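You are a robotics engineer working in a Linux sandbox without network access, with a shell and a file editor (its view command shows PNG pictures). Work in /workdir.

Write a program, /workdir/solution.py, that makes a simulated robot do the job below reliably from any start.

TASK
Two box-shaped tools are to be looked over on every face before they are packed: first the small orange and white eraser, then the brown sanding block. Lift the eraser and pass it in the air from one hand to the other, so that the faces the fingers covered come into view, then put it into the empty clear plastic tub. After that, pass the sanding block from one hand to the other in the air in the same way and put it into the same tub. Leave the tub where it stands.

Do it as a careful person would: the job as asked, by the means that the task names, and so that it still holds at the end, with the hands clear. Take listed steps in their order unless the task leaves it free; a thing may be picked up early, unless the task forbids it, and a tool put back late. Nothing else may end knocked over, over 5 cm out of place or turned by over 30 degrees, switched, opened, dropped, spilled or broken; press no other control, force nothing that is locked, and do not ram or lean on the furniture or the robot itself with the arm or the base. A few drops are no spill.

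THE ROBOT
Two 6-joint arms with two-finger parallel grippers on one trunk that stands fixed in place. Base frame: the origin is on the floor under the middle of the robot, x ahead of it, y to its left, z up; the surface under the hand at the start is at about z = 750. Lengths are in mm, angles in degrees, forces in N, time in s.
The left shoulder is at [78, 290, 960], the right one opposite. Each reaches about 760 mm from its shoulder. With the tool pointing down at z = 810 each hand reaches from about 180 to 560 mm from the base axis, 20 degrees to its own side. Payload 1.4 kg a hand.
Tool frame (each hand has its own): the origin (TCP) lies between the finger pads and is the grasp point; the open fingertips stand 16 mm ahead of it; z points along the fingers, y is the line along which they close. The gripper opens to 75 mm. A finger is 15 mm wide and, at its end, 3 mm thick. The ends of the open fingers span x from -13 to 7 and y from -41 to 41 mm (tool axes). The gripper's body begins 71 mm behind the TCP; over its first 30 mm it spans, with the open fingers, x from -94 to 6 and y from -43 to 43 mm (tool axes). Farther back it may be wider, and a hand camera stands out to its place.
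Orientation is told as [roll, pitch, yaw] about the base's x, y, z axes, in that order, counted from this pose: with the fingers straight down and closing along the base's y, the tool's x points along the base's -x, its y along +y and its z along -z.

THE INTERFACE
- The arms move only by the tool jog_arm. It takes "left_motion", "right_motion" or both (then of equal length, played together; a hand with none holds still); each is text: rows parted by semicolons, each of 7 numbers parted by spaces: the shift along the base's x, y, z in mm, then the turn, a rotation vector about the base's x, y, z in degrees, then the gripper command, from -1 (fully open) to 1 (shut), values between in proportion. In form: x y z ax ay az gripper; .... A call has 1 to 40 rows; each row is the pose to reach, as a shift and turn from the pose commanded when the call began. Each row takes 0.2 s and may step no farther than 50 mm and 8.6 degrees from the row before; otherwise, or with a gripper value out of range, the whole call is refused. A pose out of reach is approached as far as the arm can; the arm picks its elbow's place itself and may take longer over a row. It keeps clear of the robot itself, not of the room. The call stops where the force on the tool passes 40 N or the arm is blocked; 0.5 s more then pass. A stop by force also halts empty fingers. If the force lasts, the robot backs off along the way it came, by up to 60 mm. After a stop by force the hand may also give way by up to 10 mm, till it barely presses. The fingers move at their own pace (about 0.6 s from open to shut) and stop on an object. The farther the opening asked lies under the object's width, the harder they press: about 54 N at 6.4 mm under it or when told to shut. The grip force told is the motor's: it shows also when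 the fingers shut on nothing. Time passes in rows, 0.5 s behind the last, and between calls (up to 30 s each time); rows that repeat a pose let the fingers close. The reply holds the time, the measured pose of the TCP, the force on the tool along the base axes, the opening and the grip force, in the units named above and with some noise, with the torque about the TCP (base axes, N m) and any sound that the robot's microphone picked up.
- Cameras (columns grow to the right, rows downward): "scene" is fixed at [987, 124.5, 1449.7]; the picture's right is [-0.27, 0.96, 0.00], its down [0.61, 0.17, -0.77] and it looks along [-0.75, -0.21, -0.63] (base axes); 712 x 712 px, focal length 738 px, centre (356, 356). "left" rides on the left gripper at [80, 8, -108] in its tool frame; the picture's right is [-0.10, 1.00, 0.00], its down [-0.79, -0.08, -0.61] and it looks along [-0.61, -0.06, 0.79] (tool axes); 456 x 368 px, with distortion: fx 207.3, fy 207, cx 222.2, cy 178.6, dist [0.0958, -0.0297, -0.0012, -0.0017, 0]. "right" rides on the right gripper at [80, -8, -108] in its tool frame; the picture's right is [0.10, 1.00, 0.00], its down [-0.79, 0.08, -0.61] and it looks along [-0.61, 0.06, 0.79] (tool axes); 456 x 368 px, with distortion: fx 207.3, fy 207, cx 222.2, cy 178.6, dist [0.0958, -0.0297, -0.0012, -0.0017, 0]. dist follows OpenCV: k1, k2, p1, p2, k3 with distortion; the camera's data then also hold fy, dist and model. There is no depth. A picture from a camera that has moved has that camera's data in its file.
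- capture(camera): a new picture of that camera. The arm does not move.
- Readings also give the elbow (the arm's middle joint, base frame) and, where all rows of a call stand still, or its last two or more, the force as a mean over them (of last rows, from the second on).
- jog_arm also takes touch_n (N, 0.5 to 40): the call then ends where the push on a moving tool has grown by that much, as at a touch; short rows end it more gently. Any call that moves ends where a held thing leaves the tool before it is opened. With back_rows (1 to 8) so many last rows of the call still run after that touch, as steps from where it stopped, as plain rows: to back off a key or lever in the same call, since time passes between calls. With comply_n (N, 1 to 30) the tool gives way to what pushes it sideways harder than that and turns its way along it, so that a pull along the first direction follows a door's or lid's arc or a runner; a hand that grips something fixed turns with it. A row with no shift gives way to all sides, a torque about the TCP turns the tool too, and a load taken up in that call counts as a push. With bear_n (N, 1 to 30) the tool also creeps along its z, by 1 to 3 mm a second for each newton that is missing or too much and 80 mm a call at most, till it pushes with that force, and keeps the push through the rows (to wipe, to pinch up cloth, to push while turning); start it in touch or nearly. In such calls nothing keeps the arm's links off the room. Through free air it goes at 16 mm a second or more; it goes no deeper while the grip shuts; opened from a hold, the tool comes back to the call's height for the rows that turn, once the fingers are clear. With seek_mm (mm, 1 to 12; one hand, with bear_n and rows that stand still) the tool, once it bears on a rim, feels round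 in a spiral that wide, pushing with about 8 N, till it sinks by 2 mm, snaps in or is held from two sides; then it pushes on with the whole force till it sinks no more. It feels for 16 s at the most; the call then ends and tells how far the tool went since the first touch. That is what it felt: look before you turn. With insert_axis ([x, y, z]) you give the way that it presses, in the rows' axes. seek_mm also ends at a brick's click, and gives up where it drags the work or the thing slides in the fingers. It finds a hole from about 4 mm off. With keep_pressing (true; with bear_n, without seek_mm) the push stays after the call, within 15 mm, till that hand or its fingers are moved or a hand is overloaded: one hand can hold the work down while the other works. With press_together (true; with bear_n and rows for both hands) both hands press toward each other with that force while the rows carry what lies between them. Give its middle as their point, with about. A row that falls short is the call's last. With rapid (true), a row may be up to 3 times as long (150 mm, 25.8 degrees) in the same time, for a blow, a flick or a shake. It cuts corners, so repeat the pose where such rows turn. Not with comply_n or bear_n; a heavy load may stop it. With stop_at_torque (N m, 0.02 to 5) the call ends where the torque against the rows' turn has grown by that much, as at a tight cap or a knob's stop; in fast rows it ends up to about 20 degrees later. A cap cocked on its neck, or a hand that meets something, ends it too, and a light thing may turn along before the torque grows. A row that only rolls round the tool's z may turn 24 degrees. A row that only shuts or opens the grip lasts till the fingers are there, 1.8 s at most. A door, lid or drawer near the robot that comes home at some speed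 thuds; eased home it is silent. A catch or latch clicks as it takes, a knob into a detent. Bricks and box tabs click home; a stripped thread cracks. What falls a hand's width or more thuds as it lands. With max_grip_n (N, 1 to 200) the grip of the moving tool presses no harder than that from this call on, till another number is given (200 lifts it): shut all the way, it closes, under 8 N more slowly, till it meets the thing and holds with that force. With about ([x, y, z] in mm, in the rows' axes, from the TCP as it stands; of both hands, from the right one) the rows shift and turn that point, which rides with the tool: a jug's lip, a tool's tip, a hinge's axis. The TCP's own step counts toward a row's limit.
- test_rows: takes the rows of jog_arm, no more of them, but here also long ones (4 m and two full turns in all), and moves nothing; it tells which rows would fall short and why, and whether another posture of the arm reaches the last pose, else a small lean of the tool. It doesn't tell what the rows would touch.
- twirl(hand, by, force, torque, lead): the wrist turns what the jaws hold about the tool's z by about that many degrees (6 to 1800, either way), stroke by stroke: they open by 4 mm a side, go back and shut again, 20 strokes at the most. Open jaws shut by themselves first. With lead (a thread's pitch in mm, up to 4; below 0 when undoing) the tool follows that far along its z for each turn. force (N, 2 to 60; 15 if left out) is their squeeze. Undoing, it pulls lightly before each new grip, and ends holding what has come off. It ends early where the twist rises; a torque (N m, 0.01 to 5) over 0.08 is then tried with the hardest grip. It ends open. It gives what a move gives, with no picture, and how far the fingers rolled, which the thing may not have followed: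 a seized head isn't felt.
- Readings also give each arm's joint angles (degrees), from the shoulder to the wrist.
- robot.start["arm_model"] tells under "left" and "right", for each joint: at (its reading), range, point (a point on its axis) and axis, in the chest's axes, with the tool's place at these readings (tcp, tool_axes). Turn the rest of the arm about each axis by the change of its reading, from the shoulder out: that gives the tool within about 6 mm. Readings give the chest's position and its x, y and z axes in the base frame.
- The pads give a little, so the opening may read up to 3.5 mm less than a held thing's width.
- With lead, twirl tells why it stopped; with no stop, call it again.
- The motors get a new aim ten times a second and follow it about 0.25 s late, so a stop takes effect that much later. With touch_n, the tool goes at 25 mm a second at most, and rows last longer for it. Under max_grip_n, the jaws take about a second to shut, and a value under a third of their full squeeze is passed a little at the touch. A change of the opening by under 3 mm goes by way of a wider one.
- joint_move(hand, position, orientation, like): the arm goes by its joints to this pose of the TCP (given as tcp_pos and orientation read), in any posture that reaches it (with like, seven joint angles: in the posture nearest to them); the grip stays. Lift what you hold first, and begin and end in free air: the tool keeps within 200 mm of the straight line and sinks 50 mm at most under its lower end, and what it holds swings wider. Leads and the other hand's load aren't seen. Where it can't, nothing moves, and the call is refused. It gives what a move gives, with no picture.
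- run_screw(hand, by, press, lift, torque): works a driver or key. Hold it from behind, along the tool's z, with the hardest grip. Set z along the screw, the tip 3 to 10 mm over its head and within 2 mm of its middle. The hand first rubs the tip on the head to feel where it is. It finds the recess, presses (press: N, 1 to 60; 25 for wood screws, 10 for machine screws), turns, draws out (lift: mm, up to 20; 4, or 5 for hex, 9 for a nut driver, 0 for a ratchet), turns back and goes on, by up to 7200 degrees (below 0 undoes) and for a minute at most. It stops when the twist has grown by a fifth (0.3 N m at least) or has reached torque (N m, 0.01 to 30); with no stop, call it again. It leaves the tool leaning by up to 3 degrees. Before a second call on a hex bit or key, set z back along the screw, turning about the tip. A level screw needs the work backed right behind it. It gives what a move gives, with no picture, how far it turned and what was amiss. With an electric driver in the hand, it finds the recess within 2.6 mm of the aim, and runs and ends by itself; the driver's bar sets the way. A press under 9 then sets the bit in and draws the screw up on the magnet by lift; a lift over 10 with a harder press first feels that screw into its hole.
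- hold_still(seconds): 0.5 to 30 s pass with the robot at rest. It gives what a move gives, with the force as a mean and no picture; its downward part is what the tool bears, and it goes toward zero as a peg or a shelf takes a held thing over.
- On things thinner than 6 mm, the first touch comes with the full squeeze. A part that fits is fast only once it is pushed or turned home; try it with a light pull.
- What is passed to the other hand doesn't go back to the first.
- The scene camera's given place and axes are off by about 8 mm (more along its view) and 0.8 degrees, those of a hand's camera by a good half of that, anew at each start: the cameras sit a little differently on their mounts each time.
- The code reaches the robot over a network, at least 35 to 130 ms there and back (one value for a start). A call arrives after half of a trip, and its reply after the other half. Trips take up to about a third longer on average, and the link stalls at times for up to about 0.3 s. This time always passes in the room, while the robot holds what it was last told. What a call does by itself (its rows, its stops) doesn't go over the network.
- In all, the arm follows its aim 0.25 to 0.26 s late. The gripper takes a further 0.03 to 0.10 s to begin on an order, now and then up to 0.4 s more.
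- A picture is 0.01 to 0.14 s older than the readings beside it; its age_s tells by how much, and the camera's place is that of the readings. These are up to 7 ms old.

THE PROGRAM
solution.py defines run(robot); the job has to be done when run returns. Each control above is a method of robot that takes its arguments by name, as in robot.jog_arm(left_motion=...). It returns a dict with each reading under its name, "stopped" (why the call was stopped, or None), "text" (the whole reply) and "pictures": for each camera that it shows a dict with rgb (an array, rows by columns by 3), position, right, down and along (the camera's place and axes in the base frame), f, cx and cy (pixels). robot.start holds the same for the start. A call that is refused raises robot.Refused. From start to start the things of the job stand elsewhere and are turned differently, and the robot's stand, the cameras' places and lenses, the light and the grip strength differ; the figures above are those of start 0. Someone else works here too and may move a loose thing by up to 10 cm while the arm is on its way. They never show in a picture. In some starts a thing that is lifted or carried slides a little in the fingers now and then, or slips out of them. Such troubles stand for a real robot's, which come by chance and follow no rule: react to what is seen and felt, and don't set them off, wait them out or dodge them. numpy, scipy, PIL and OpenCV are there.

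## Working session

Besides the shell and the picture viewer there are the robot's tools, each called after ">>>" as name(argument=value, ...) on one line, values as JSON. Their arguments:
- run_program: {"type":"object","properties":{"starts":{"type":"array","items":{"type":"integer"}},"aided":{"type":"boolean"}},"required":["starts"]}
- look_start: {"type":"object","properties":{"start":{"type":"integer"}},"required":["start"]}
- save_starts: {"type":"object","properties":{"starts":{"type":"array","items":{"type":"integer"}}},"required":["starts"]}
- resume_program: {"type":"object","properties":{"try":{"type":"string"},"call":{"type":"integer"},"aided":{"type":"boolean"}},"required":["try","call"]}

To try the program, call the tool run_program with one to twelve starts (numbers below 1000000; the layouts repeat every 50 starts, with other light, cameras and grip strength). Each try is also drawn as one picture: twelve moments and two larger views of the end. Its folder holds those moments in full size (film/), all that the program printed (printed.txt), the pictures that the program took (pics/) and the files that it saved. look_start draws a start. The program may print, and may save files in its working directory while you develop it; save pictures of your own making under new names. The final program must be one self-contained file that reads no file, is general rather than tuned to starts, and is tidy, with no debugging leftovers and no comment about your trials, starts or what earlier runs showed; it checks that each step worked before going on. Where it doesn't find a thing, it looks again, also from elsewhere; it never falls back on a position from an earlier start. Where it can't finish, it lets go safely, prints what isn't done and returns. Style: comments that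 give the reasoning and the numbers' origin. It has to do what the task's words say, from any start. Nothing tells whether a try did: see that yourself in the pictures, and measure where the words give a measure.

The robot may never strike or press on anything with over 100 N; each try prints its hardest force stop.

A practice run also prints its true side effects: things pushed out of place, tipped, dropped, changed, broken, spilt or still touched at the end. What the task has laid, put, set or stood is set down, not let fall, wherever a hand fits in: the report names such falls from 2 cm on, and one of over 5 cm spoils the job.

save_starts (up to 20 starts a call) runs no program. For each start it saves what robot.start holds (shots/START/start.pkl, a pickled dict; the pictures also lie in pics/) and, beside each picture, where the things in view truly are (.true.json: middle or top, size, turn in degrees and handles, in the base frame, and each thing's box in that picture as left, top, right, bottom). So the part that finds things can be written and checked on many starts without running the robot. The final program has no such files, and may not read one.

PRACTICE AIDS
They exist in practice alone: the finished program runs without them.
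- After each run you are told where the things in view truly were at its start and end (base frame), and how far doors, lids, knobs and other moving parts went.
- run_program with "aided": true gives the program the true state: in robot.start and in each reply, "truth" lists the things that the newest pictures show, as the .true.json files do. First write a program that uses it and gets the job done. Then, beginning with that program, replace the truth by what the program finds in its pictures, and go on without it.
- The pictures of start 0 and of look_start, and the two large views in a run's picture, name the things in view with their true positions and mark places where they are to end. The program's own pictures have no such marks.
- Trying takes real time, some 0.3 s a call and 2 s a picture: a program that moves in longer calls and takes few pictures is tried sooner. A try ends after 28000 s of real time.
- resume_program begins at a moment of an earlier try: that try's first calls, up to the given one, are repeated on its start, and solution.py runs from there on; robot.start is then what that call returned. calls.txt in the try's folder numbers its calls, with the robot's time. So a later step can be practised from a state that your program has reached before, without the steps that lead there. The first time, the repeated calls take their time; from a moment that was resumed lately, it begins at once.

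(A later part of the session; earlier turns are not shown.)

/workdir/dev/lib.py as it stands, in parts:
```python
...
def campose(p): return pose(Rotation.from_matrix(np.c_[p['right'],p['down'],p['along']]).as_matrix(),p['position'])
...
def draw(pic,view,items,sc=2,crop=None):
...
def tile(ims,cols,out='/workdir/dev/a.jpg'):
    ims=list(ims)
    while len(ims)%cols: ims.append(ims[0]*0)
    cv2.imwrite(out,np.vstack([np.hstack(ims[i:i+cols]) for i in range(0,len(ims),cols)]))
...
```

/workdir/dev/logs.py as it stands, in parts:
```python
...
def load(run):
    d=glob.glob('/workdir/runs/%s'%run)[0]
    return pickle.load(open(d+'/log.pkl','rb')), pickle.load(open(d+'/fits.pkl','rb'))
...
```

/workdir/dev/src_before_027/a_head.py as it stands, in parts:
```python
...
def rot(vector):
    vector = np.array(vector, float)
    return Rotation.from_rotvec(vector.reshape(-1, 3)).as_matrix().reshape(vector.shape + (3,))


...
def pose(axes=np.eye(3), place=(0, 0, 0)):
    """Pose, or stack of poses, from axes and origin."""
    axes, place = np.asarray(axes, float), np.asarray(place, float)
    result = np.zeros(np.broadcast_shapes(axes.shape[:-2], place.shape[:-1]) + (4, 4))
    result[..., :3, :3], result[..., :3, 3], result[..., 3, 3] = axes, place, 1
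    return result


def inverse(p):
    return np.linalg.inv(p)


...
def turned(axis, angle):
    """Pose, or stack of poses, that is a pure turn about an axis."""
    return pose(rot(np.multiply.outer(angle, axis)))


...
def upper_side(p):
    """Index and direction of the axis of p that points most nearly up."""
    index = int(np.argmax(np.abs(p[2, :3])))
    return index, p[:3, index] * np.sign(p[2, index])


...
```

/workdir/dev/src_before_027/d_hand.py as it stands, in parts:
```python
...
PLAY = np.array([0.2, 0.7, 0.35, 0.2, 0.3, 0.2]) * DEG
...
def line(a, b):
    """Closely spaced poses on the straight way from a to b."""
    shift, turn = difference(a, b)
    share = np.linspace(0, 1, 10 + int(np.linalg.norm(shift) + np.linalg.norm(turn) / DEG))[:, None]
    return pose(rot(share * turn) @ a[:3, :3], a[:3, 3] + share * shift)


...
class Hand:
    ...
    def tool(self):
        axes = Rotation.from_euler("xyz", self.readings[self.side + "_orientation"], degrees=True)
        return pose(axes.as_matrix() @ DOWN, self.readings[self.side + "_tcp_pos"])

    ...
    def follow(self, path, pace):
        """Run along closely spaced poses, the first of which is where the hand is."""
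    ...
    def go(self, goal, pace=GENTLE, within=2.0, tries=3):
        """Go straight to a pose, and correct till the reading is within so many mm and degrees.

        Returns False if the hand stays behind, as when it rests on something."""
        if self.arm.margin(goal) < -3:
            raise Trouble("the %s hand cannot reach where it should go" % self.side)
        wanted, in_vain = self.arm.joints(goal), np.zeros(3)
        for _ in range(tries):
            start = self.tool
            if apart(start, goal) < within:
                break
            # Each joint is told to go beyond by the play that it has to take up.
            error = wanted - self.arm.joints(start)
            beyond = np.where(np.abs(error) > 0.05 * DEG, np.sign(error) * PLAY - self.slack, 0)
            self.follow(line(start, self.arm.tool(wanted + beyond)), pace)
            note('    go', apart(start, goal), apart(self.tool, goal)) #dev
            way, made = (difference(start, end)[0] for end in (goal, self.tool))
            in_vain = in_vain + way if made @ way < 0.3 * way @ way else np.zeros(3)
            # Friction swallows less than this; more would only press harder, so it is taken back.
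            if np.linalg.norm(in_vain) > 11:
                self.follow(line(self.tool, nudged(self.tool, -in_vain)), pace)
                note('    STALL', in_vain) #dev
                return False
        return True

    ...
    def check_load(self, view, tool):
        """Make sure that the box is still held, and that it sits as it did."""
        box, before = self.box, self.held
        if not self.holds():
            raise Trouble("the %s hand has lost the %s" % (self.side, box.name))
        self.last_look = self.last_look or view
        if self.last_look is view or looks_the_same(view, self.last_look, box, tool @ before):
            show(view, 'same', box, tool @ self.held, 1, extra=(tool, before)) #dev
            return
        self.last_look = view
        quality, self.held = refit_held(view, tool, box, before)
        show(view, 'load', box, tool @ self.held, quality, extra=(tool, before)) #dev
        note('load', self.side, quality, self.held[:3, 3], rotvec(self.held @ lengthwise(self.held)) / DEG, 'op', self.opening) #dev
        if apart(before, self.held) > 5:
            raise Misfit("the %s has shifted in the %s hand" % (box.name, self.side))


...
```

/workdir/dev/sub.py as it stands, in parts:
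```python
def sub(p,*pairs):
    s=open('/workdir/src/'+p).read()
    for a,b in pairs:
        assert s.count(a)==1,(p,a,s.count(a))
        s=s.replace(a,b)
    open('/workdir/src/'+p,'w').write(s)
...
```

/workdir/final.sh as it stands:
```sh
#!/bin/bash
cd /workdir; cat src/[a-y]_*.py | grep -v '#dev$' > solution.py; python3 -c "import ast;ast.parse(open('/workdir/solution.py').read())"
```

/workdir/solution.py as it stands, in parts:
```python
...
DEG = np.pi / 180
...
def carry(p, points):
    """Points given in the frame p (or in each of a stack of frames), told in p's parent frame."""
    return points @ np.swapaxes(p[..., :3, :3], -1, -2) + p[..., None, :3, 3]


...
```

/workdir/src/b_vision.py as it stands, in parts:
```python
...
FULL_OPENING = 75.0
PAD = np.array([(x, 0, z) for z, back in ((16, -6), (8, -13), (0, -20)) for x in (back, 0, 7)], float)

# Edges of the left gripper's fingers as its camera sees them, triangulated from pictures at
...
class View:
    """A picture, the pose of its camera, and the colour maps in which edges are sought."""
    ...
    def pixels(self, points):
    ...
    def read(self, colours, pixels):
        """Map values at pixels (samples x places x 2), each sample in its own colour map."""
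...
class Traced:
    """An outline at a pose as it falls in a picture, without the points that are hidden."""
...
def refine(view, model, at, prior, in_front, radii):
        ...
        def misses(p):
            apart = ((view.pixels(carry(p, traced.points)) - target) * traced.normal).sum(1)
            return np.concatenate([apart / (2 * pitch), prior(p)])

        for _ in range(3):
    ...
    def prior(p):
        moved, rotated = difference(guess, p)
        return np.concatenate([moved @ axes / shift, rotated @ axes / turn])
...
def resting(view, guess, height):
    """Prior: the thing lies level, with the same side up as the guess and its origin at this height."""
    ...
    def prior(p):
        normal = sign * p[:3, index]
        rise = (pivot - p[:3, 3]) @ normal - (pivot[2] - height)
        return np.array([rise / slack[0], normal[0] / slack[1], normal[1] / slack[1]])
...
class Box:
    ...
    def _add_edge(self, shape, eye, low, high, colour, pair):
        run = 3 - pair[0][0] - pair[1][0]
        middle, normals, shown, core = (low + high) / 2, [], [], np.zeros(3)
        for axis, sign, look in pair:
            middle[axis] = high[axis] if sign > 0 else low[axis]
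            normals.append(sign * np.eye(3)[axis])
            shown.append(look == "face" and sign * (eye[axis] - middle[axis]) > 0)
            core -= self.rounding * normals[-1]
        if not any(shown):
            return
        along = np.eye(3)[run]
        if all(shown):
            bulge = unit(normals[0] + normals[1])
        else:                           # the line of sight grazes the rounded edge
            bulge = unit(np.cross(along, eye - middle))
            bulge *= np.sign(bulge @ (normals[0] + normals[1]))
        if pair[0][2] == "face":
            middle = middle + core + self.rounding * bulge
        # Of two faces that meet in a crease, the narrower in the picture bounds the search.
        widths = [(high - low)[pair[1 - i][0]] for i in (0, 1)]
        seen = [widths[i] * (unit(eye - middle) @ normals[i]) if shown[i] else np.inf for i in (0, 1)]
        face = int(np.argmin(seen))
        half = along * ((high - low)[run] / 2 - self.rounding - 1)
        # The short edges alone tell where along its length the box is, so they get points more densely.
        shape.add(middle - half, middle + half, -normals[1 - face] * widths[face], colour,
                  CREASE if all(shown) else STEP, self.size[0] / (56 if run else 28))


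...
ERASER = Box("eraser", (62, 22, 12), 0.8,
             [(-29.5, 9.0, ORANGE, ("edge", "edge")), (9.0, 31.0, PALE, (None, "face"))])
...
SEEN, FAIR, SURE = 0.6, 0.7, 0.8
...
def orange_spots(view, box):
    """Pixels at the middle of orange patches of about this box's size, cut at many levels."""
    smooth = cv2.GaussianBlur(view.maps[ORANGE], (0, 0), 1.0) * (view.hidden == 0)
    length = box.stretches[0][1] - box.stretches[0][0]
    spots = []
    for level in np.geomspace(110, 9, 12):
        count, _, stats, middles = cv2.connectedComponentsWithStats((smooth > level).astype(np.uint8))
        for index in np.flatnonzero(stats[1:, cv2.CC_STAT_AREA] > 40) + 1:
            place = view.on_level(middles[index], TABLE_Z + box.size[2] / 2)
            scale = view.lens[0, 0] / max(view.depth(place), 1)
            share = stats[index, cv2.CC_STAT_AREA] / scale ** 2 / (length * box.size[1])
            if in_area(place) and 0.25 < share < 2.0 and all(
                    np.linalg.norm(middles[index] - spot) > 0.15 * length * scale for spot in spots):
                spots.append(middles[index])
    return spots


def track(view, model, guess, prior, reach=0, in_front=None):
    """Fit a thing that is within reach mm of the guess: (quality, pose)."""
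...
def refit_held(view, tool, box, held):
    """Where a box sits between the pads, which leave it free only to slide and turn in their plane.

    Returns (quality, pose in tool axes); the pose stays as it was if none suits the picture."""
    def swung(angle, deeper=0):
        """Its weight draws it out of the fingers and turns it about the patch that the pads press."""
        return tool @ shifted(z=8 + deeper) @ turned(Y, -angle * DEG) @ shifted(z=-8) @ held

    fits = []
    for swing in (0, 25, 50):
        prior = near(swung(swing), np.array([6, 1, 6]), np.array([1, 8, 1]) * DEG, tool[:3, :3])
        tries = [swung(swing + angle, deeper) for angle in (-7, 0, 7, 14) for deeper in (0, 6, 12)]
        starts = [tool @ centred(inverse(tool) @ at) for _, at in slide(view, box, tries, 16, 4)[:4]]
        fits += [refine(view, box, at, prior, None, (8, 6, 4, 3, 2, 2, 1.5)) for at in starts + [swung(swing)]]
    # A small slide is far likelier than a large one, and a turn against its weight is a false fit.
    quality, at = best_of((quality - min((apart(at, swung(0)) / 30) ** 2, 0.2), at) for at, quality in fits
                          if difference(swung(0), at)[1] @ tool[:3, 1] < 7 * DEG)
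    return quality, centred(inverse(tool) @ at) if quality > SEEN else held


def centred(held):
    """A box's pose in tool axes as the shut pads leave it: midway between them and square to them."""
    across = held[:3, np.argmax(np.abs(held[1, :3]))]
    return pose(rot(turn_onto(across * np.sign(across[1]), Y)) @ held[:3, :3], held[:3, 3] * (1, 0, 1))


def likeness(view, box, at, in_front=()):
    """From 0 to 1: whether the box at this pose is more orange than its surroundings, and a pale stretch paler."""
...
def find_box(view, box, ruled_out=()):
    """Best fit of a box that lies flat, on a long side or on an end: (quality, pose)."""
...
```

```bash
cd /workdir; cat > dev/ed.py <<'EOF'
exec(open('/workdir/dev/sub.py').read())
sub('a_head.py',
('''PAD = np.array([(x, 0, z) for z, back in ((16, -6), (8, -13), (0, -20)) for x in (back, 0, 7)], float)
''','')) if 'PAD = ' in open('/workdir/src/a_head.py').read() else None
sub('b_vision.py',
('count, _, stats, middles = cv2','_, _, stats, middles = cv2'),
('''    Returns (quality, pose in tool axes); the pose stays as it was if none suits the picture."""''',
 '''    Returns its pose in tool axes, which stays as it was if none suits the picture."""'''),
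('''    return quality, centred(inverse(tool) @ at) if quality > SEEN else held
''','''    refit_held.quality = quality #dev
    return centred(inverse(tool) @ at) if quality > SEEN else held
'''))
sub('d_hand.py',
('''        quality, self.held = refit_held(view, tool, box, before)
''','''        self.held = refit_held(view, tool, box, before)
        quality = refit_held.quality #dev
'''))
EOF
python3 dev/ed.py; grep -n "PAD" src/*; ./final.sh; sed -n 120,215p solution.py; sed -n 318,336p solution.py
```

```text
src/b_vision.py:10:PAD = np.array([(x, 0, z) for z, back in ((16, -6), (8, -13), (0, -20)) for x in (back, 0, 7)], float)


def squaring(p, axes):
    """The turn by right angles that, put after p, brings its axes nearest to these."""
    return pose(RIGHT_ANGLES[np.argmax(np.einsum("ij,nij->n", p[:3, :3].T @ axes, RIGHT_ANGLES))])


def shifted(x=0.0, y=0.0, z=0.0):
    """Pose, or stack of poses, that is a pure shift."""
    return pose(place=np.stack(np.broadcast_arrays(x, y, z), -1))


# ---------------------------------------------------------------- the gripper's shape

# Side view of a finger in tool axes: z, x of its slanting back edge, thickness.  The front
# edge is straight, at x = 7.  Tip and body are as described; the rest is measured in pictures.
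FINGER = np.array([(16, -6, 3), (2, -19, 5), (-12, -31, 8), (-25, -43, 14),
                   (-45, -72, 23), (-52, -90, 26), (-71, -94, 26)], float)
FINGER_FRONT, FINGER_TIP = 7.0, 16.0
FULL_OPENING = 75.0
PAD = np.array([(x, 0, z) for z, back in ((16, -6), (8, -13), (0, -20)) for x in (back, 0, 7)], float)

# Edges of the left gripper's fingers as its camera sees them, triangulated from pictures at
# several openings: (side in y, outer or inner edge, corners as x, distance from the pad, z).
# The right gripper is the mirror image.
FINGER_EDGES = (
    (-1, 1, [(6.6, 2.6, 14.2), (7.2, 7.0, -13.1), (6.8, 25.1, -54.9), (6.1, 25.7, -62.0)]),
    (-1, -1, [(-3.7, 0.2, 16.1), (-17.5, 0.1, 1.0), (-41.7, 1.6, -26.6)]),
    (1, 1, [(7.6, 2.0, 15.1), (7.4, 7.3, -13.0), (6.3, 23.9, -50.8), (4.5, 24.9, -68.2)]),
    (1, -1, [(-2.5, -0.1, 13.1), (-16.9, 0.2, -0.2), (-40.8, 1.9, -26.8)]))

# The hand camera, a 20 mm cube standing on its edge, and its stalk: x and z in tool axes.
CAMERA_OUTLINE = ((86, -101), (101, -116), (71, -116), (50, -112), (25, -112))


def corners(low, high):
    return np.array(list(itertools.product(*zip(low, high))), float)


def gripper_pieces(opening):
    """The gripper as convex pieces, each given by its corners in tool axes."""
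    pieces = [corners((-94, -45, -101), (FINGER_FRONT, 45, -64))]
    for side in (-1, 1):
        rings = [[(x, side * (opening / 2 + t), z) for x in (back, FINGER_FRONT) for t in (0, thick)]
                 for z, back, thick in FINGER]
        pieces += [np.array(a + b) for a, b in zip(rings, rings[1:])]
    return pieces


def gripper_points(opening, spacing=9):
    """Points along the gripper's edges in tool axes, the fingertips' eight corners first."""
    zs = np.linspace(FINGER_TIP, FINGER[-1, 0], 1 + int(np.ptp(FINGER[:, 0]) / spacing))
    backs, thicks = (np.interp(-zs, -FINGER[:, 0], FINGER[:, i]) for i in (1, 2))
    points = [(x, side * (opening / 2 + t), z) for z, back, thick in zip(zs, backs, thicks)
              for x in (back, FINGER_FRONT) for t in (0, thick) for side in (-1, 1)]
    points += [(x, y, -71) for x in (-94, -44, FINGER_FRONT) for y in (-43, 0, 43)]
    return np.array(points + [(x, y, z) for x, z in CAMERA_OUTLINE for y in (-19, 19)])


def gripper_distance(points, opening):
    """About how far points in tool axes are from the fingers and the space between them."""
    x, y, z = np.moveaxis(points, -1, 0)
    back, thick = (np.interp(-z, -FINGER[:, 0], FINGER[:, i]) for i in (1, 2))
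    return beyond(np.stack([x - FINGER_FRONT, back - x, np.abs(y) - opening / 2 - thick, z - FINGER_TIP], -1))


# ---------------------------------------------------------------- pictures

ORANGE, PALE, DARK = range(3)


class View:
    """A picture, the pose of its camera, and the colour maps in which edges are sought."""

    def __init__(self, picture, camera):
        self.camera = camera
        self.lens = np.array([[picture["f"], 0, picture["cx"]],
                              [0, picture.get("fy", picture["f"]), picture["cy"]], [0, 0, 1]])
        self.dist = np.array(picture.get("dist", np.zeros(5)), float)
        r, g, b = cv2.split(cv2.GaussianBlur(picture["rgb"].astype(np.float32), (0, 0), 0.6))
        # R - G is two to five times as high on cork and sleeve as on the wood and shows
        # little of the cork's grain; the bound by G - B keeps pure red things out.
        # Blue is low on the wood and high on white rubber and on the tub's plastic.
        orange = np.clip(np.minimum(r - g, 2 * (g - b)), 0, None)
        self.maps = np.array([orange, b, 255 - (r + g + b) / 3])
        self.height, self.width = r.shape
        self.hidden = np.zeros(r.shape, np.uint8)
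        self.pivot = None      # a hand camera's pose errs about this point; None for a fixed one
        self.aloft = False     # whether the box that is sought in it is held in the air

    def depth(self, points):
        return (points - self.camera[:3, 3]) @ self.camera[:3, 2]

    def pixels(self, points):
        local = (points - self.camera[:3, 3]) @ self.camera[:3, :3]
        # The lens formula folds back far outside the picture, so such points are held at its rim.
        low = np.where(line, (inner + outer) / 2, outer)
        # Capped, so that many fair edges count for more than a few strong ones.
        cap = np.where(line, 0.08, np.where(self.colour[use, None] == DARK, 0.04, 0.4))
        least = np.where(self.either_way[use, None], 0, -0.5)
        return np.clip((high - low) / (high + low + 10) / cap, least, 1).mean(0)

    def edges(self, view, radius, any_side=False):
        """For each point: the offset of the best edge along its normal, and that edge's strength.

        Strength is about 1 for a plain edge and 0 where there is none."""
        line = self.kind == LINE
        pitch = np.where(line, np.maximum(0.5, LINE_WIDTH * self.scale / 8), 0.5)
        count = int(2 * radius) + 12
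        offsets = np.arange(-count, count + 1) * pitch[:, None]
        track = self.pixels[:, None] + offsets[..., None] * self.normal[:, None]
        profile = np.mean([view.read(self.colour, track + k * self.along[:, None])
                           for k in (-1.5, 0, 1.5)], 0)
        level = gaussian_filter1d(profile, 4, axis=1)
        fall = -gaussian_filter1d(profile, 1.5, axis=1, order=1)
```

```bash
cd /workdir; cat > dev/ed.py <<'EOF'
exec(open('/workdir/dev/sub.py').read())
sub('b_vision.py',
('''PAD = np.array([(x, 0, z) for z, back in ((16, -6), (8, -13), (0, -20)) for x in (back, 0, 7)], float)
''',''),
('''        track = self.pixels[:, None] + offsets[..., None] * self.normal[:, None]
        profile = np.mean([view.read(self.colour, track + k * self.along[:, None])
''','''        across = self.pixels[:, None] + offsets[..., None] * self.normal[:, None]
        profile = np.mean([view.read(self.colour, across + k * self.along[:, None])
'''),
('''            apart = ((view.pixels(carry(p, traced.points)) - target) * traced.normal).sum(1)
            return np.concatenate([apart / (2 * pitch), prior(p)])
''','''            gaps = ((view.pixels(carry(p, traced.points)) - target) * traced.normal).sum(1)
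            return np.concatenate([gaps / (2 * pitch), prior(p)])
'''))
sub('d_hand.py',
('''            beyond = np.where(np.abs(error) > 0.05 * DEG, np.sign(error) * PLAY - self.slack, 0)
            self.follow(line(start, self.arm.tool(wanted + beyond)), pace)
''','''            lead = np.where(np.abs(error) > 0.05 * DEG, np.sign(error) * PLAY - self.slack, 0)
            self.follow(line(start, self.arm.tool(wanted + lead)), pace)
'''))
EOF
python3 dev/ed.py; ./final.sh; python3 - <<'EOF'
import ast
t=ast.parse(open('/workdir/solution.py').read())
G={n.name for n in t.body if isinstance(n,(ast.FunctionDef,ast.ClassDef))}
for f in ast.walk(t):
    if isinstance(f,ast.FunctionDef):
        S={n.id for n in ast.walk(f) if isinstance(n,ast.Name) and isinstance(n.ctx,ast.Store)}|{a.arg for a in f.args.args}
        if S&G: print(f.name,S&G)
EOF
grep -n '#' solution.py | grep -v '^\S*# -----' | cut -c1-160
```

```text
contrast {'line'}
edges {'line'}
_add_edge {'run'}
__init__ {'line'}
ring {'line'}
24:TABLE_Z = 750.0                       # from the robot's description
25:SIDE = {"left": 1, "right": -1}       # sign of y on each arm's side
118:DOWN = np.diag([-1.0, 1.0, -1.0])     # tool axes at orientation [0, 0, 0]
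134:# Side view of a finger in tool axes: z, x of its slanting back edge, thickness.  The front
135:# edge is straight, at x = 7.  Tip and body are as described; the rest is measured in pictures.
141:# Edges of the left gripper's fingers as its camera sees them, triangulated from pictures at
142:# several openings: (side in y, outer or inner edge, corners as x, distance from the pad, z).
143:# The right gripper is the mirror image.
150:# The hand camera, a 20 mm cube standing on its edge, and its stalk: x and z in tool axes.
199:        # R - G is two to five times as high on cork and sleeve as on the wood and shows
200:        # little of the cork's grain; the bound by G - B keeps pure red things out.
201:        # Blue is low on the wood and high on white rubber and on the tub's plastic.
206:        self.pivot = None      # a hand camera's pose errs about this point; None for a fixed one
207:        self.aloft = False     # whether the box that is sought in it is held in the air
214:        # The lens formula folds back far outside the picture, so such points are held at its rim.
260:STEP, CREASE, LINE = range(3)     # colour falls outward; colour changes either way; a bright line
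261:LINE_WIDTH = 5.0                  # of the tub's rim and of the seam round its floor, as pictured
296:        # White rubber is paler than the table, but in the air it may be darker than what is behind it.
302:        self.normal = normal * np.where(across > 0, -1, 1)[:, None]      # points outward
304:        self.scale = view.lens[0, 0] / view.depth(world[keep])           # pixels per mm
318:        # Capped, so that many fair edges count for more than a few strong ones.
343:        # An edge nearer to the far side of a narrow face belongs to that side.
394:    # The two edges of a face that is seen edge-on blur into one.
412:    # The description gives the scene camera's error as 8 mm and 0.8 degrees, a hand's as some
413:    # mm and 2 to 6 degrees.
485:        else:                           # the line of sight grazes the rounded edge
490:        # Of two faces that meet in a crease, the narrower in the picture bounds the search.
495:        # The short edges alone tell where along its length the box is, so they get points more densely.
500:# Sizes are those of the things; rounding and the sleeve's ends are measured in pictures.
510:    # Half length, half width, corner radius and height of the two pale lines, as pictured.
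544:    # Distance behind the edge and height of the board and of what lies on it, triangulated from pictures.
558:AREA = ((230, -620), (780, 620))      # x and y of what the two arms can reach on the table
559:# Share of an outline that must lie on edges: where the thing is expected, where it is the
560:# best of a search, and for a search to end at once.
589:        # A fit that goes far against what is known is a look-alike.
598:    # A wide first search mends a guess that is off in depth; a narrow one is not led astray by clutter.
601:        # An edge may have caught on its neighbour; a jolt along the thing or the line of sight frees it.
640:    # First the place in the picture, cell by cell, since clutter may have stronger edges; then depth and turn.
665:    # The logarithm, less its local mean, does not depend on the light.
703:    # A small slide is far likelier than a large one, and a turn against its weight is a false fit.
725:    # White rubber has over twice the sleeve's blue, even in shadow; a sliver of it tells nothing.
782:        # A few lines at the picture's rim may fit a small part of the tub by chance.
791:    # From the robot's side the board's pale flank shows, so there the step is at its lower edge.
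797:    # In blue the board is over twice as bright as the wood, and the tub's plastic is not.
822:    JOINTS = [0, 1, 3, 4, 5, 6]       # the third of the seven readings is no joint
832:        self.wrist = p[5] + a[5] * ((p[4] - p[5]) @ a[5])      # where the last two axes meet
835:        # With the elbow within some 20 degrees of straight, the hand strays from its reading
836:        # by centimetres for seconds after each move, so that counts as the joint's limit.
865:        # Beyond reach the bend goes on below zero, so that a search can tell how far beyond.
890:# Each plan is the cheapest of many candidates.  A cost grows with the square of what a
891:# candidate lacks of a comfortable margin; small costs on top prefer an upright tool.
892:SPARE = 14.0                          # degrees that each joint should have left
893:ROOM = 12.0                           # mm that the hand should keep from things
895:# A hand may truly be 15 mm lower than it reads, and sags by as much again on a long way.
897:HOVER = TRAVEL_Z - TABLE_Z            # how far above its goal a hand begins to close in
906:        # Above this, a margin lacks some mm or degrees, and a fresh search may find a better hollow.
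969:        # Between the tub's walls there is only room for a narrow and shallow grasp.
973:        # The tips stop 4 mm short of the table, except at a thin box, where they need all its height.
975:        # Leaning sideways lifts one finger, which must still meet the box 8 mm under its top.
980:        # The tub is light, so a finger that brushes its wall only shifts it a little.
985:        # The pads cover about the outer third, unless something is in the way there.
988:        # Leaning sideways, the tool is shifted so that the tips still straddle the box evenly.
996:        # The fingers' slanting backs come close to the table when the tool leans their way.
999:        # Held farther in, by however much, the box will have to be set aside and taken anew.
1064:        # A box that is let go while tilted by more than some 20 degrees would topple.
1072:        if not self.inside:            # it has to be picked up again, by a hand that is turned otherwise
1093:    # Held out like this, a hand may truly be 60 mm from where it reads.  So the second hand looks
1094:    # from far back along its z before it comes to its stand-off, and the box is kept higher than usual.
1104:        # As near the middle as leaves room between the hands; if none does, with less pitch.
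1113:        # Around this pose both arms have most to spare: the first hand points forward on the
1114:        # second one's side, and the second hand's camera looks down on the box.
1145:# How far each joint's command can change before friction lets the joint follow (either way
1146:# from the middle), from the difference between commanded and read angles.
1148:ROW_TURN, MOST_ROWS = 6.5 * DEG, 40   # under the interface's 8.6 degrees a row; its rows a call
1149:ROW_STRAIN = 0.06                     # a third of the change at which a stretched arm begins to stray
1150:BRISK, GENTLE = 35.0, 8.0             # mm a row: in free air, and close to things
1172:        self.slack = np.zeros(6)          # where each joint's command stands within its play
1173:        self.box, self.held = None, None  # what it holds, and that box's pose in tool axes
1174:        self.last_look = None             # the picture for which that pose holds
1175:        self.failures = 0                 # steps that have failed since it took that box
1176:        self.way_out = None               # while it is among things: the pose to go back to
1244:        # A joint that moved was dragged along, so its command leads by the whole play.
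1261:            # Each joint is told to go beyond by the play that it has to take up.
1267:            # Friction swallows less than this; more would only press harder, so it is taken back.
1281:            # A load that slides may swing down by half its length, so the way arches by that.
1291:        # In free air the hand ends within 20 mm of its goal; farther off, it presses on something.
1350:        # One picture tells a box's turn only roughly; tied to the first look's, it cannot creep.
1372:            # A hand that rests on something only a little short of its goal is there.
1387:ATTEMPTS = 20                         # for each box; a slide, a slip or a moved thing costs one
1388:# Where a hand looks down from if the scene camera misses something: x, and y on its own side.
1389:# Together these pictures cover what the arms can reach.
1391:MOST_LOOKS = 3                        # from above a thing, each followed by a new plan
1420:        self.things = {}                  # where the tub and the boxes that are still to be fetched lie
1421:        self.stale = True                 # whether they have to be found anew
1422:        self.owner = {}                   # the hand that last held each box
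1423:        self.passed = set()               # the boxes that have gone from hand to hand
1424:        self.to_stay = set()              # those of them that are in the tub and are not to be taken up again
1425:        self.packed = {}                  # those that were then seen there, with their poses in the tub's axes
1426:        self.misses = []                  # where a hand, looking from close by, did not find the present box
1427:        self.blind_spots = []             # where in the air the second hand did not see it
1428:        self.intent = None                # the placing in view of which the present box is passed
1433:    # ------------------------------------------------------------ looking
1455:        # Where the box has twice turned out not to be, there is a look-alike, or the scene camera errs widely.
1466:                        # Seen against the block's top, it must have fallen onto the block.
1485:    # ------------------------------------------------------------ the steps
1507:        # The things near by seem to be off as the box does; tub and board are looked at if they show.
1516:            # The tub, being large, tells the distance better than the eraser in it does.
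1536:        # An eraser in the tub shows only dimly through the wall, so the hand is then steered by the tub.
1579:        # Should this fail, the next pass is made against another background.
1586:        # Between four fingers little of the box shows, so a poor last look is not held against it.
1622:        # Farther from where it is expected, a fit has to be better to be believed.
1646:        # The block may hide most of the tub, so a poor look leaves the tub's pose as it was.
1649:        # The arm is so soft that aiming 3 mm into the floor only makes sure of a light touch;
1650:        # the hand is sent on a second time only if it is still a good way off.
1680:    # ------------------------------------------------------------ trying till it is done
1694:                # It slipped into the tub; as a hand fits in, one try is made to set it down properly.
1703:            # The box may sit otherwise than it seems to, or hide too much from the hand's camera.
```

```bash
cd /workdir; grep -n '\bline(' src/*.py | cut -c1-60; sed -i -E 's/\bline\(/beeline(/g' src/d_hand.py; cat > dev/ed.py <<'EOF'
exec(open('/workdir/dev/sub.py').read())
sub('b_vision.py',
('        run = 3 - pair[0][0] - pair[1][0]\n','        way = 3 - pair[0][0] - pair[1][0]      # the axis along which the edge runs\n'),
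('        along = np.eye(3)[run]\n','        along = np.eye(3)[way]\n'),
('((high - low)[run] / 2','((high - low)[way] / 2'),
('(56 if run else 28)','(56 if way else 28)'))
EOF
python3 dev/ed.py; grep -n '\brun\b' src/b_vision.py; grep -n '\bline(' dev/spy.py dev/drop.py; ./final.sh; awk 'length>120' solution.py; python3 - <<'EOF'
import ast,builtins
src=open('/workdir/solution.py').read()
ns={}; exec(compile(src,'solution.py','exec'),ns)
t=ast.parse(src)
S={n.id for n in ast.walk(t) if isinstance(n,ast.Name) and isinstance(n.ctx,ast.Store)}|{n.arg for n in ast.walk(t) if isinstance(n,ast.arg)}|{n.name for n in ast.walk(t) if isinstance(n,(ast.FunctionDef,ast.ClassDef,ast.ExceptHandler))}
print('undefined',{n.id for n in ast.walk(t) if isinstance(n,ast.Name)}-S-set(ns)-set(dir(builtins)))
import symtable
def walk(s):
    for x in s.get_symbols():
        if x.is_global() and x.is_referenced() and x.get_name() not in ns and not hasattr(builtins,x.get_name()): print('global missing',s.get_name(),x.get_name())
    for c in s.get_children(): walk(c)
walk(symtable.symtable(src,'s','exec'))
EOF
md5sum solution.py
```

```text
src/d_hand.py:13:def line(a, b):
src/d_hand.py:126:            self.follow(line(start, self.a
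src/d_hand.py:132:                self.follow(line(self.tool
src/d_hand.py:154:        self.follow(np.concatenate([line(s
src/d_hand.py:158:            self.follow(line(self.tool, nu
src/d_hand.py:164:            self.follow(line(self.tool, se
undefined set()
629c88593279f4190452566e82c01c7b  solution.py
```

>>> run_program(starts=[156,163,174,182])

```text
start 156: the program ran to its end; ended at 1237 s after 402 calls; force stops 0; side effects: none; picture: runs/028_start156/film.png
truly, at the start (base frame, mm): eraser middle [547.0, -214.0, 756.0], turned 44.0 degrees; scrap tub middle [449.0, -70.0, 785.0], turned 96.0 degrees; sanding block middle [377.0, 220.0, 765.0], turned -14.0 degrees
truly, at the end (base frame, mm): eraser middle [547.0, -214.0, 756.0], turned 44.0 degrees; scrap tub middle [449.0, -70.0, 785.0], turned 96.0 degrees; sanding block middle [377.0, 220.0, 765.0], turned -14.0 degrees; foam sheet offcut middle [674.0, 481.0, 766.0], turned 102.0 degrees; wooden box lid middle [700.0, -526.0, 819.0], turned to -0.0 degrees (shut 0.0, open 100.0)
truly, parts that move: wooden box lid turns from 0 (shut) to 100 (open) degrees: -0 at the start, -0 to -0 on the way, -0 at the end
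The eraser was not found.
The eraser was not found.
The eraser was not found.
The eraser was not found.
The eraser was not found.
The eraser was not found.
The eraser was not found.
The eraser was not found.
The eraser was not found.
The eraser was not found.
The eraser was not found.
The eraser was not found.
The eraser was not found.
The eraser was not found.
The eraser was not found.
The eraser was not found.
The eraser was not found.
The eraser was not found.
The eraser was not found.
The eraser was not found.
Not done: the eraser is neither passed nor packed.
Not done: the sanding block is neither passed nor packed.

start 163: the program ran to its end; ended at 248 s after 125 calls; force stops 0; side effects: none; picture: runs/028_start163/film.png
truly, at the start (base frame, mm): eraser middle [429.0, -230.0, 756.0], turned -19.0 degrees; scrap tub middle [465.0, 19.0, 785.0], turned -67.0 degrees; sanding block middle [493.0, 255.0, 765.0], turned -56.0 degrees
truly, at the end (base frame, mm): eraser middle [428.0, 33.0, 765.0], turned 113.0 degrees; scrap tub middle [465.0, 19.0, 785.0], turned -67.0 degrees; sanding block middle [476.0, 20.0, 785.0], turned -65.0 degrees; pot of red poster paint middle [400.0, 710.0, 771.0], turned 90.0 degrees
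truly, parts that move: wooden box lid turns from 0 (shut) to 100 (open) degrees: -0 at the start, -0 to -0 on the way, -0 at the end
The eraser is not where the right hand last saw it.
Done: the eraser was passed from hand to hand and is in the tub.
Done: the sanding block was passed from hand to hand and is in the tub.

start 174: the program ran to its end; ended at 189 s after 94 calls; force stops 0; side effects: none; picture: runs/028_start174/film.png
truly, at the start (base frame, mm): eraser middle [469.0, -136.0, 756.0], turned -95.0 degrees; scrap tub middle [388.0, 88.0, 785.0], turned -17.0 degrees; sanding block middle [439.0, 380.0, 765.0], turned -130.0 degrees
truly, at the end (base frame, mm): eraser middle [358.0, 68.0, 765.0], turned -18.0 degrees; scrap tub middle [388.0, 88.0, 785.0], turned -17.0 degrees; sanding block middle [399.0, 95.0, 785.0], turned 165.0 degrees; pot of red poster paint middle [350.0, 760.0, 771.0], turned 90.0 degrees; wooden box lid middle [700.0, -476.0, 819.0], turned to -0.0 degrees (shut 0.0, open 100.0); unpainted foam flower head middle [519.0, 761.0, 759.0], turned 104.0 degrees
truly, parts that move: wooden box lid turns from 0 (shut) to 100 (open) degrees: -0 at the start, -0 to -0 on the way, -0 at the end
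Done: the eraser was passed from hand to hand and is in the tub.
Done: the sanding block was passed from hand to hand and is in the tub.

start 182: the program ran to its end; ended at 258 s after 127 calls; force stops 0; side effects: none; picture: runs/028_start182/film.png
truly, at the start (base frame, mm): eraser middle [425.0, -194.0, 756.0], turned 125.0 degrees; scrap tub middle [509.0, -19.0, 785.0], turned -35.0 degrees; sanding block middle [460.0, 180.0, 765.0], turned 20.0 degrees
truly, at the end (base frame, mm): eraser middle [473.0, -25.0, 765.0], turned -34.0 degrees; scrap tub middle [509.0, -19.0, 785.0], turned -35.0 degrees; sanding block middle [516.0, -8.0, 785.0], turned -34.0 degrees
truly, parts that move: wooden box lid turns from 0 (shut) to 100 (open) degrees: -0 at the start, -0 to -0 on the way, -0 at the end
The eraser is not where the right hand last saw it.
Done: the eraser was passed from hand to hand and is in the tub.
Done: the sanding block was passed from hand to hand and is in the tub.
```

```bash
cd /workdir; ls runs/028_start156/pics | head -30; head -30 runs/028_start156/calls.txt | cut -c1-120; ls dev; cat dev/t_scene.py; cat dev/logs.py
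```

```text
000_left.json
000_left.png
000_right.json
000_right.png
000_scene.json
000_scene.png
003_scene.json
003_scene.png
006_left.json
006_left.png
008_left.json
008_left.png
011_left.json
011_left.png
014_left.json
014_left.png
018_right.json
018_right.png
021_right.json
021_right.png
024_right.json
024_right.png
027_right.json
027_right.png
031_scene.json
031_scene.png
034_left.json
034_left.png
036_left.json
036_left.png
1 3.2 s jog_arm
2 4.2 s jog_arm
3 4.3 s capture
4 16.1 s jog_arm
5 16.2 s capture
6 20.0 s jog_arm
7 20.1 s capture
8 25.4 s jog_arm
9 25.5 s capture
10 32.6 s jog_arm
11 32.8 s capture
12 37.6 s jog_arm
13 39.2 s jog_arm
14 39.4 s capture
15 46.0 s jog_arm
16 46.1 s capture
17 51.8 s jog_arm
18 51.9 s capture
19 58.2 s jog_arm
20 58.4 s capture
21 64.0 s jog_arm
22 65.6 s hold_still
23 65.8 s capture
24 80.5 s jog_arm
25 80.7 s capture
26 85.4 s jog_arm
27 85.5 s capture
28 92.0 s jog_arm
29 92.1 s capture
30 98.3 s jog_arm
a.jpg
audit.py
b.jpg
cam.py
col.py
crop.py
drop.py
ed.py
f1.py
f2.py
fing.pkl
h0.jpg
h1.jpg
h2.jpg
h3.jpg
kin.py
lag.py
lag2.py
leads.pkl
lib.py
loads.pkl
loads2.pkl
logs.py
m0.jpg
m12.jpg
m18.jpg
m24.jpg
m30.jpg
m36.jpg
m6.jpg
mont.py
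o1.txt
o2.txt
p_play.py
p_shape.py
pick.py
probe_base.py
rows.py
search.py
search2.py
slips.py
spy.py
src_before_022
src_before_027
sub.py
summ.py
t1.py
t2.py
t3.py
t4.py
t5.py
t_bias.py
t_board.py
t_chain.py
t_de.py
t_false.py
t_false2.py
t_hand.py
t_lead.py
t_load.py
t_load2.py
t_load3.py
t_load4.py
t_load5.py
t_mount.py
t_offer.py
t_offer2.py
t_opt.py
t_panel.py
t_pass.py
t_plan.py
t_play.py
t_refit.py
t_rest.py
t_same.py
t_scene.py
t_slack.py
t_track.py
t_tub.py
tr.py
v_shape.py
vw.py
x_pace.py
import glob,re,pickle,numpy as np,json,os
seen={}
for d in sorted(glob.glob('/workdir/runs/0[12]*')):
    s=d.split('start')[1]
    if s in seen or not os.path.exists(d+'/notes.txt') or int(d.split('/')[-1][:3])<14: continue
    t=open(d+'/notes.txt').read()
    m={k:re.search(r'\[\d\] survey %s ([\d.]+) \(array\(\[([^\]]*)\]'%k,t) for k in('tub','sanding block','eraser')}
    try:
        u=pickle.load(open(d+'/log.pkl','rb'))[0][2]['truth']
    except Exception as e: continue
    T={x['name']:x['centre'] for x in u}; T['tub']=T.get('scrap tub')
    seen[s]=[np.linalg.norm(np.array(m[k][2].split(','),float)[:2]-T[k][:2]) if m[k] and float(m[k][1])>.8 and T.get(k) else np.nan for k in m]
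a=np.array(list(seen.values())); w=np.nanmax(a,1); print(len(a),np.nanpercentile(w,[50,75,90,95,100]).round())
print([(s,np.round(v).tolist()) for s,v in sorted(seen.items(),key=lambda i:-np.nanmax(i[1]))[:8]])
exec(open('/workdir/dev/lib.py').read().replace("exec(compile(open(f).read(),f,'exec'))","exec(compile(''.join(l if not l.rstrip().endswith('#dev') else '\\n' for l in open(f)),f,'exec'))"))
def load(run):
    d=glob.glob('/workdir/runs/%s'%run)[0]
    return pickle.load(open(d+'/log.pkl','rb')), pickle.load(open(d+'/fits.pkl','rb'))
def view_of(log,fit):
    n,tag,name,at,q,front,cam,pivot,hidden=fit[:9]
    pic=list(log[n][2]['pictures'].values())[0] if 'camera' not in log[n][1] else log[n][2]['pictures'][log[n][1]['camera']]
    v=View(pic,cam); v.pivot=pivot; v.hidden=np.unpackbits(hidden)[:v.hidden.size].reshape(v.hidden.shape); v.picture=pic
    return v
MODELS={m.name:m for m in (TUB,ERASER,BLOCK)}
```

View /workdir/runs/028_start156/film.png

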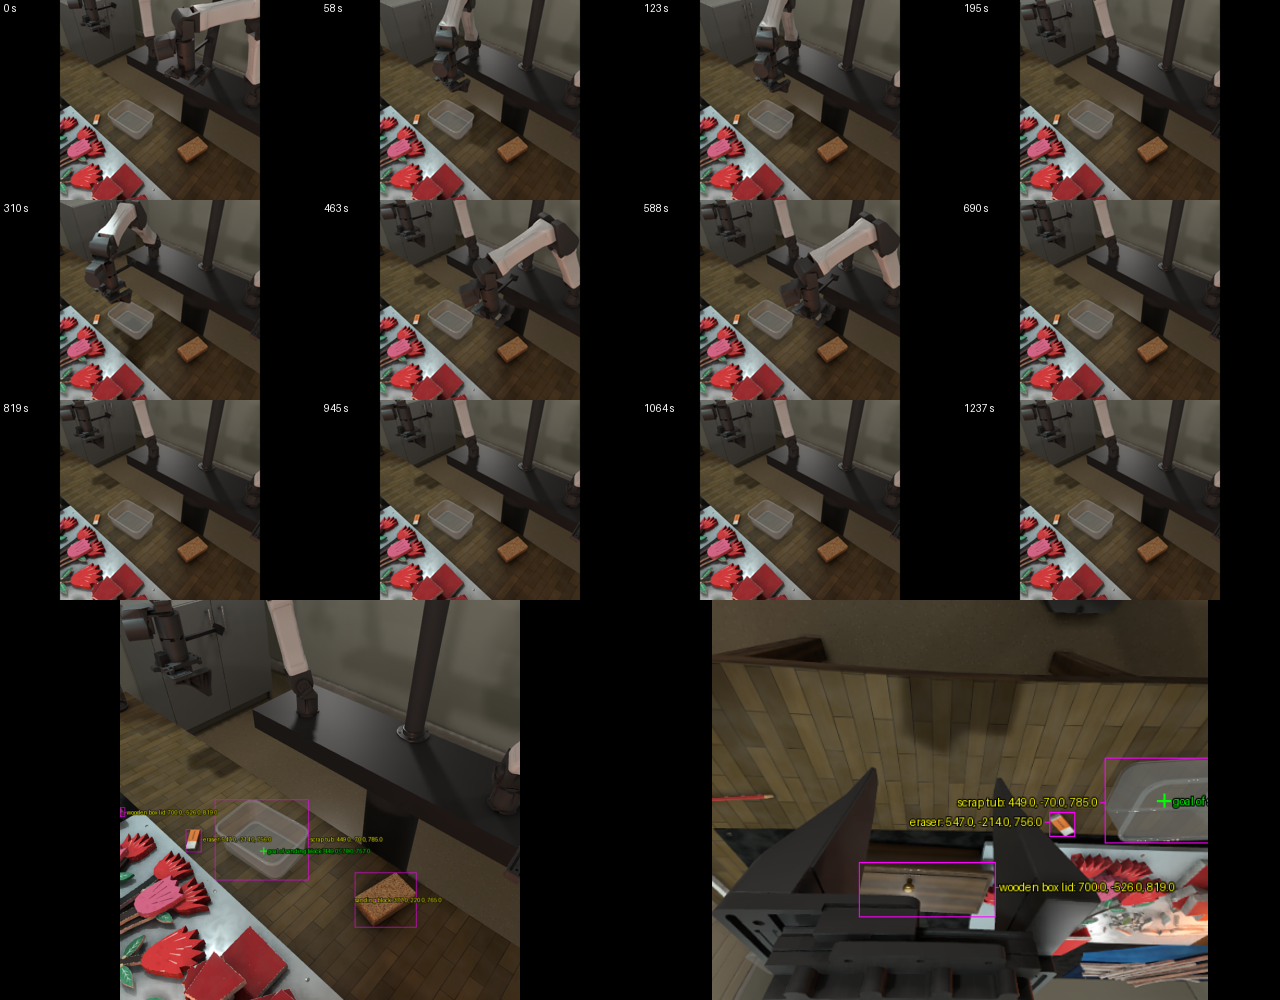

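```bash
cd /workdir; cat dev/lib.py | head -40; cat runs/028_start156/pics/003_scene.json | head -c 900; echo; ls runs/028_start156/pics | wc -l; ls shots | wc -l; ls shots | tr '\n' ' '
```

```text
import sys,pickle,json,glob,time,numpy as np,cv2
np.set_printoptions(precision=1,suppress=True,linewidth=200)
for f in sorted(glob.glob('/workdir/src/[a-y]_*.py')): exec(compile(open(f).read(),f,'exec'))
def campose(p): return pose(Rotation.from_matrix(np.c_[p['right'],p['down'],p['along']]).as_matrix(),p['position'])
def start(s): return pickle.load(open(f'/workdir/shots/{s}/start.pkl','rb'))
def truth(s): return {x['name']:x for x in json.load(open(f'/workdir/shots/{s}/pics/000_scene.true.json'))['things']}
def yaw(p): return np.degrees(np.arctan2(p[1,0],p[0,0]))
def draw(pic,view,items,sc=2,crop=None):
    im=cv2.resize((255*(pic['rgb'][...,::-1]/255.)**0.75).astype(np.uint8),None,fx=sc,fy=sc,interpolation=cv2.INTER_CUBIC)
    for model,at,fr in items:
        if at is None: continue
        t=Traced(view,model,at,fr)
        if not len(t.points): continue
        o,s,_=t.edges(view,1.5)
        for p,k,st in zip(t.pixels,t.kind,s): cv2.circle(im,tuple(np.rint((p+.5)*sc-.5).astype(int)),1,(255,255,0) if k==CREASE else (0,255,0) if st>.5 else (0,0,255),-1)
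    return im
def tile(ims,cols,out='/workdir/dev/a.jpg'):
    ims=list(ims)
    while len(ims)%cols: ims.append(ims[0]*0)
    cv2.imwrite(out,np.vstack([np.hstack(ims[i:i+cols]) for i in range(0,len(ims),cols)]))
def ori(o): return Rotation.from_euler('xyz',o,degrees=True).as_matrix()@DOWN
def toolpose(st,h): return pose(ori(st[h+'_orientation']),st[h+'_tcp_pos'])
def given(st,h): return inverse(toolpose(st,h))@campose(st['pictures'][h])
def scatter(x,y,title,w=330,h=330):
    im=np.full((h,w,3),255,np.uint8); x=np.array(x,float);y=np.array(y,float)
    x0,x1,y0,y1=x.min(),x.max(),y.min(),y.max(); f=lambda a,b:(int(30+(a-x0)/(x1-x0+1e-9)*(w-45)),int(h-25-(b-y0)/(y1-y0+1e-9)*(h-55)))
    cv2.line(im,f(0,y0),f(0,y1),(200,200,200)); cv2.line(im,f(x0,0),f(x1,0),(200,200,200))
    for a,b in zip(x,y): cv2.circle(im,f(a,b),3,(180,0,0),-1)
    for t,p in ((title,(60,14)),('%.2f'%y1,(0,30)),('%.2f'%y0,(0,h-25)),('%.1f'%x0,(25,h-5)),('%.1f'%x1,(w-40,h-5))): cv2.putText(im,t,p,0,0.45,(0,0,0))
    return cv2.rectangle(im,(0,0),(w-1,h-1),(0,0,0))
{"position": [791.8, 424.5, 1453.6], "right": [-0.678, 0.7351, 0.0], "down": [0.4958, 0.4573, -0.7383], "along": [-0.5427, -0.5005, -0.6745], "f": 685.3, "cx": 356.0, "cy": 356.0, "age_s": 0.077}
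366
40
0 1 10 11 12 13 14 15 16 17 18 19 2 20 21 22 23 24 25 26 27 28 29 3 30 31 32 33 34 35 36 37 38 39 4 5 6 7 8 9 
```

```bash
cd /workdir; cat > dev/t156.py <<'EOF'
exec(open('/workdir/dev/logs.py').read())
from PIL import Image
def pic(run,name):
    p=json.load(open(f'/workdir/runs/{run}/pics/{name}.json')); p['rgb']=np.array(Image.open(f'/workdir/runs/{run}/pics/{name}.png').convert('RGB')); return p
if __name__=='__main__':
  ims=[]
  for name in ['003_scene','018_right','021_right','024_right','027_right']:
    p=pic('028_start156',name); v=View(p,campose(p))
    if 'scene' not in name: v.pivot=v.camera[:3,3]+v.camera[:3,2]*130
    true=pose(rot(44*DEG*Z),(547,-214,756))
    spots=orange_spots(v,ERASER)
    print(name,'true px',v.pixels(true[:3,3]),'spots',len(spots),[s.round() for s in spots if np.linalg.norm(s-v.pixels(true[:3,3]))<60])
    q,at=find_box(v,ERASER); print('  found',q,None if at is None else (at[:3,3],upper_side(at)[0]))
    for t in (true,true@turned(Z,np.pi)):
        q2,a2=track(v,ERASER,t,resting(v,t,756),40); print('  track',round(q2,2),a2[:3,3],'like',likeness(v,ERASER,a2),'shown',Traced(v,ERASER,a2).share_shown)
    im=draw(p,v,[(ERASER,at,None)],sc=4); u,w=(v.pixels(true[:3,3])*4).astype(int)
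    im=cv2.copyMakeBorder(im,200,200,200,200,0); u=np.clip(u,0,im.shape[1]-400);w=np.clip(w,0,im.shape[0]-400); ims.append(im[w:w+400,u:u+400])
  tile(ims,3)
EOF
python3 dev/t156.py
```

```text
003_scene true px [130.7 431.5] spots 40 [array([131., 418.]), array([172., 421.]), array([175., 439.]), array([174., 462.])]
  found 0.6570089 (array([ 550.6, -197.2,  790. ]), 1)
  track 0.89 [ 543.5 -219.7  758.3] like 0.031135676 shown 1.0
  track 0.67 [ 530.6 -230.9  761.9] like 0.0 shown 1.0
018_right true px [274.6 221.3] spots 17 [array([304., 177.]), array([231., 185.]), array([252., 205.])]
  found 0.012226651120636688 (array([370.4,   6.9, 689.9]), 2)
  track 0.5 [ 619.3 -232.9  697.2] like 0.0 shown 1.0
  track 0.45 [ 513.1 -265.4  767.1] like 0.0021400054 shown 1.0
021_right true px [291.1 181.2] spots 21 [array([287., 177.]), array([345., 178.])]
  found 0.9998352 (array([ 542.7, -221.2,  750.9]), 2)
  track 1.0 [ 542.7 -221.2  750.9] like 1.0 shown 1.0
  track 0.73 [ 529.1 -236.3  751.1] like 0.0 shown 1.0
024_right true px [140.5 167.5] spots 20 [array([122., 166.]), array([138., 135.])]
  found 0.34045801889177857 (array([577.2,  27. , 723.5]), 2)
  track 0.59 [ 553.8 -222.6  758.7] like 0.0 shown 1.0
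  track 0.47 [ 569.1 -273.6  711.8] like 0.0 shown 1.0
027_right true px [152.2 220. ] spots 18 [array([149., 225.]), array([121., 263.]), array([160., 171.]), array([176., 201.])]
  found 0.6953636 (array([ 575.1, -221.5,  741.7]), 2)
  track 0.7 [ 576.4 -222.   740.5] like 1.0 shown 1.0
  track 0.58 [ 639.6 -263.1  680.3] like 0.0 shown 1.0
```

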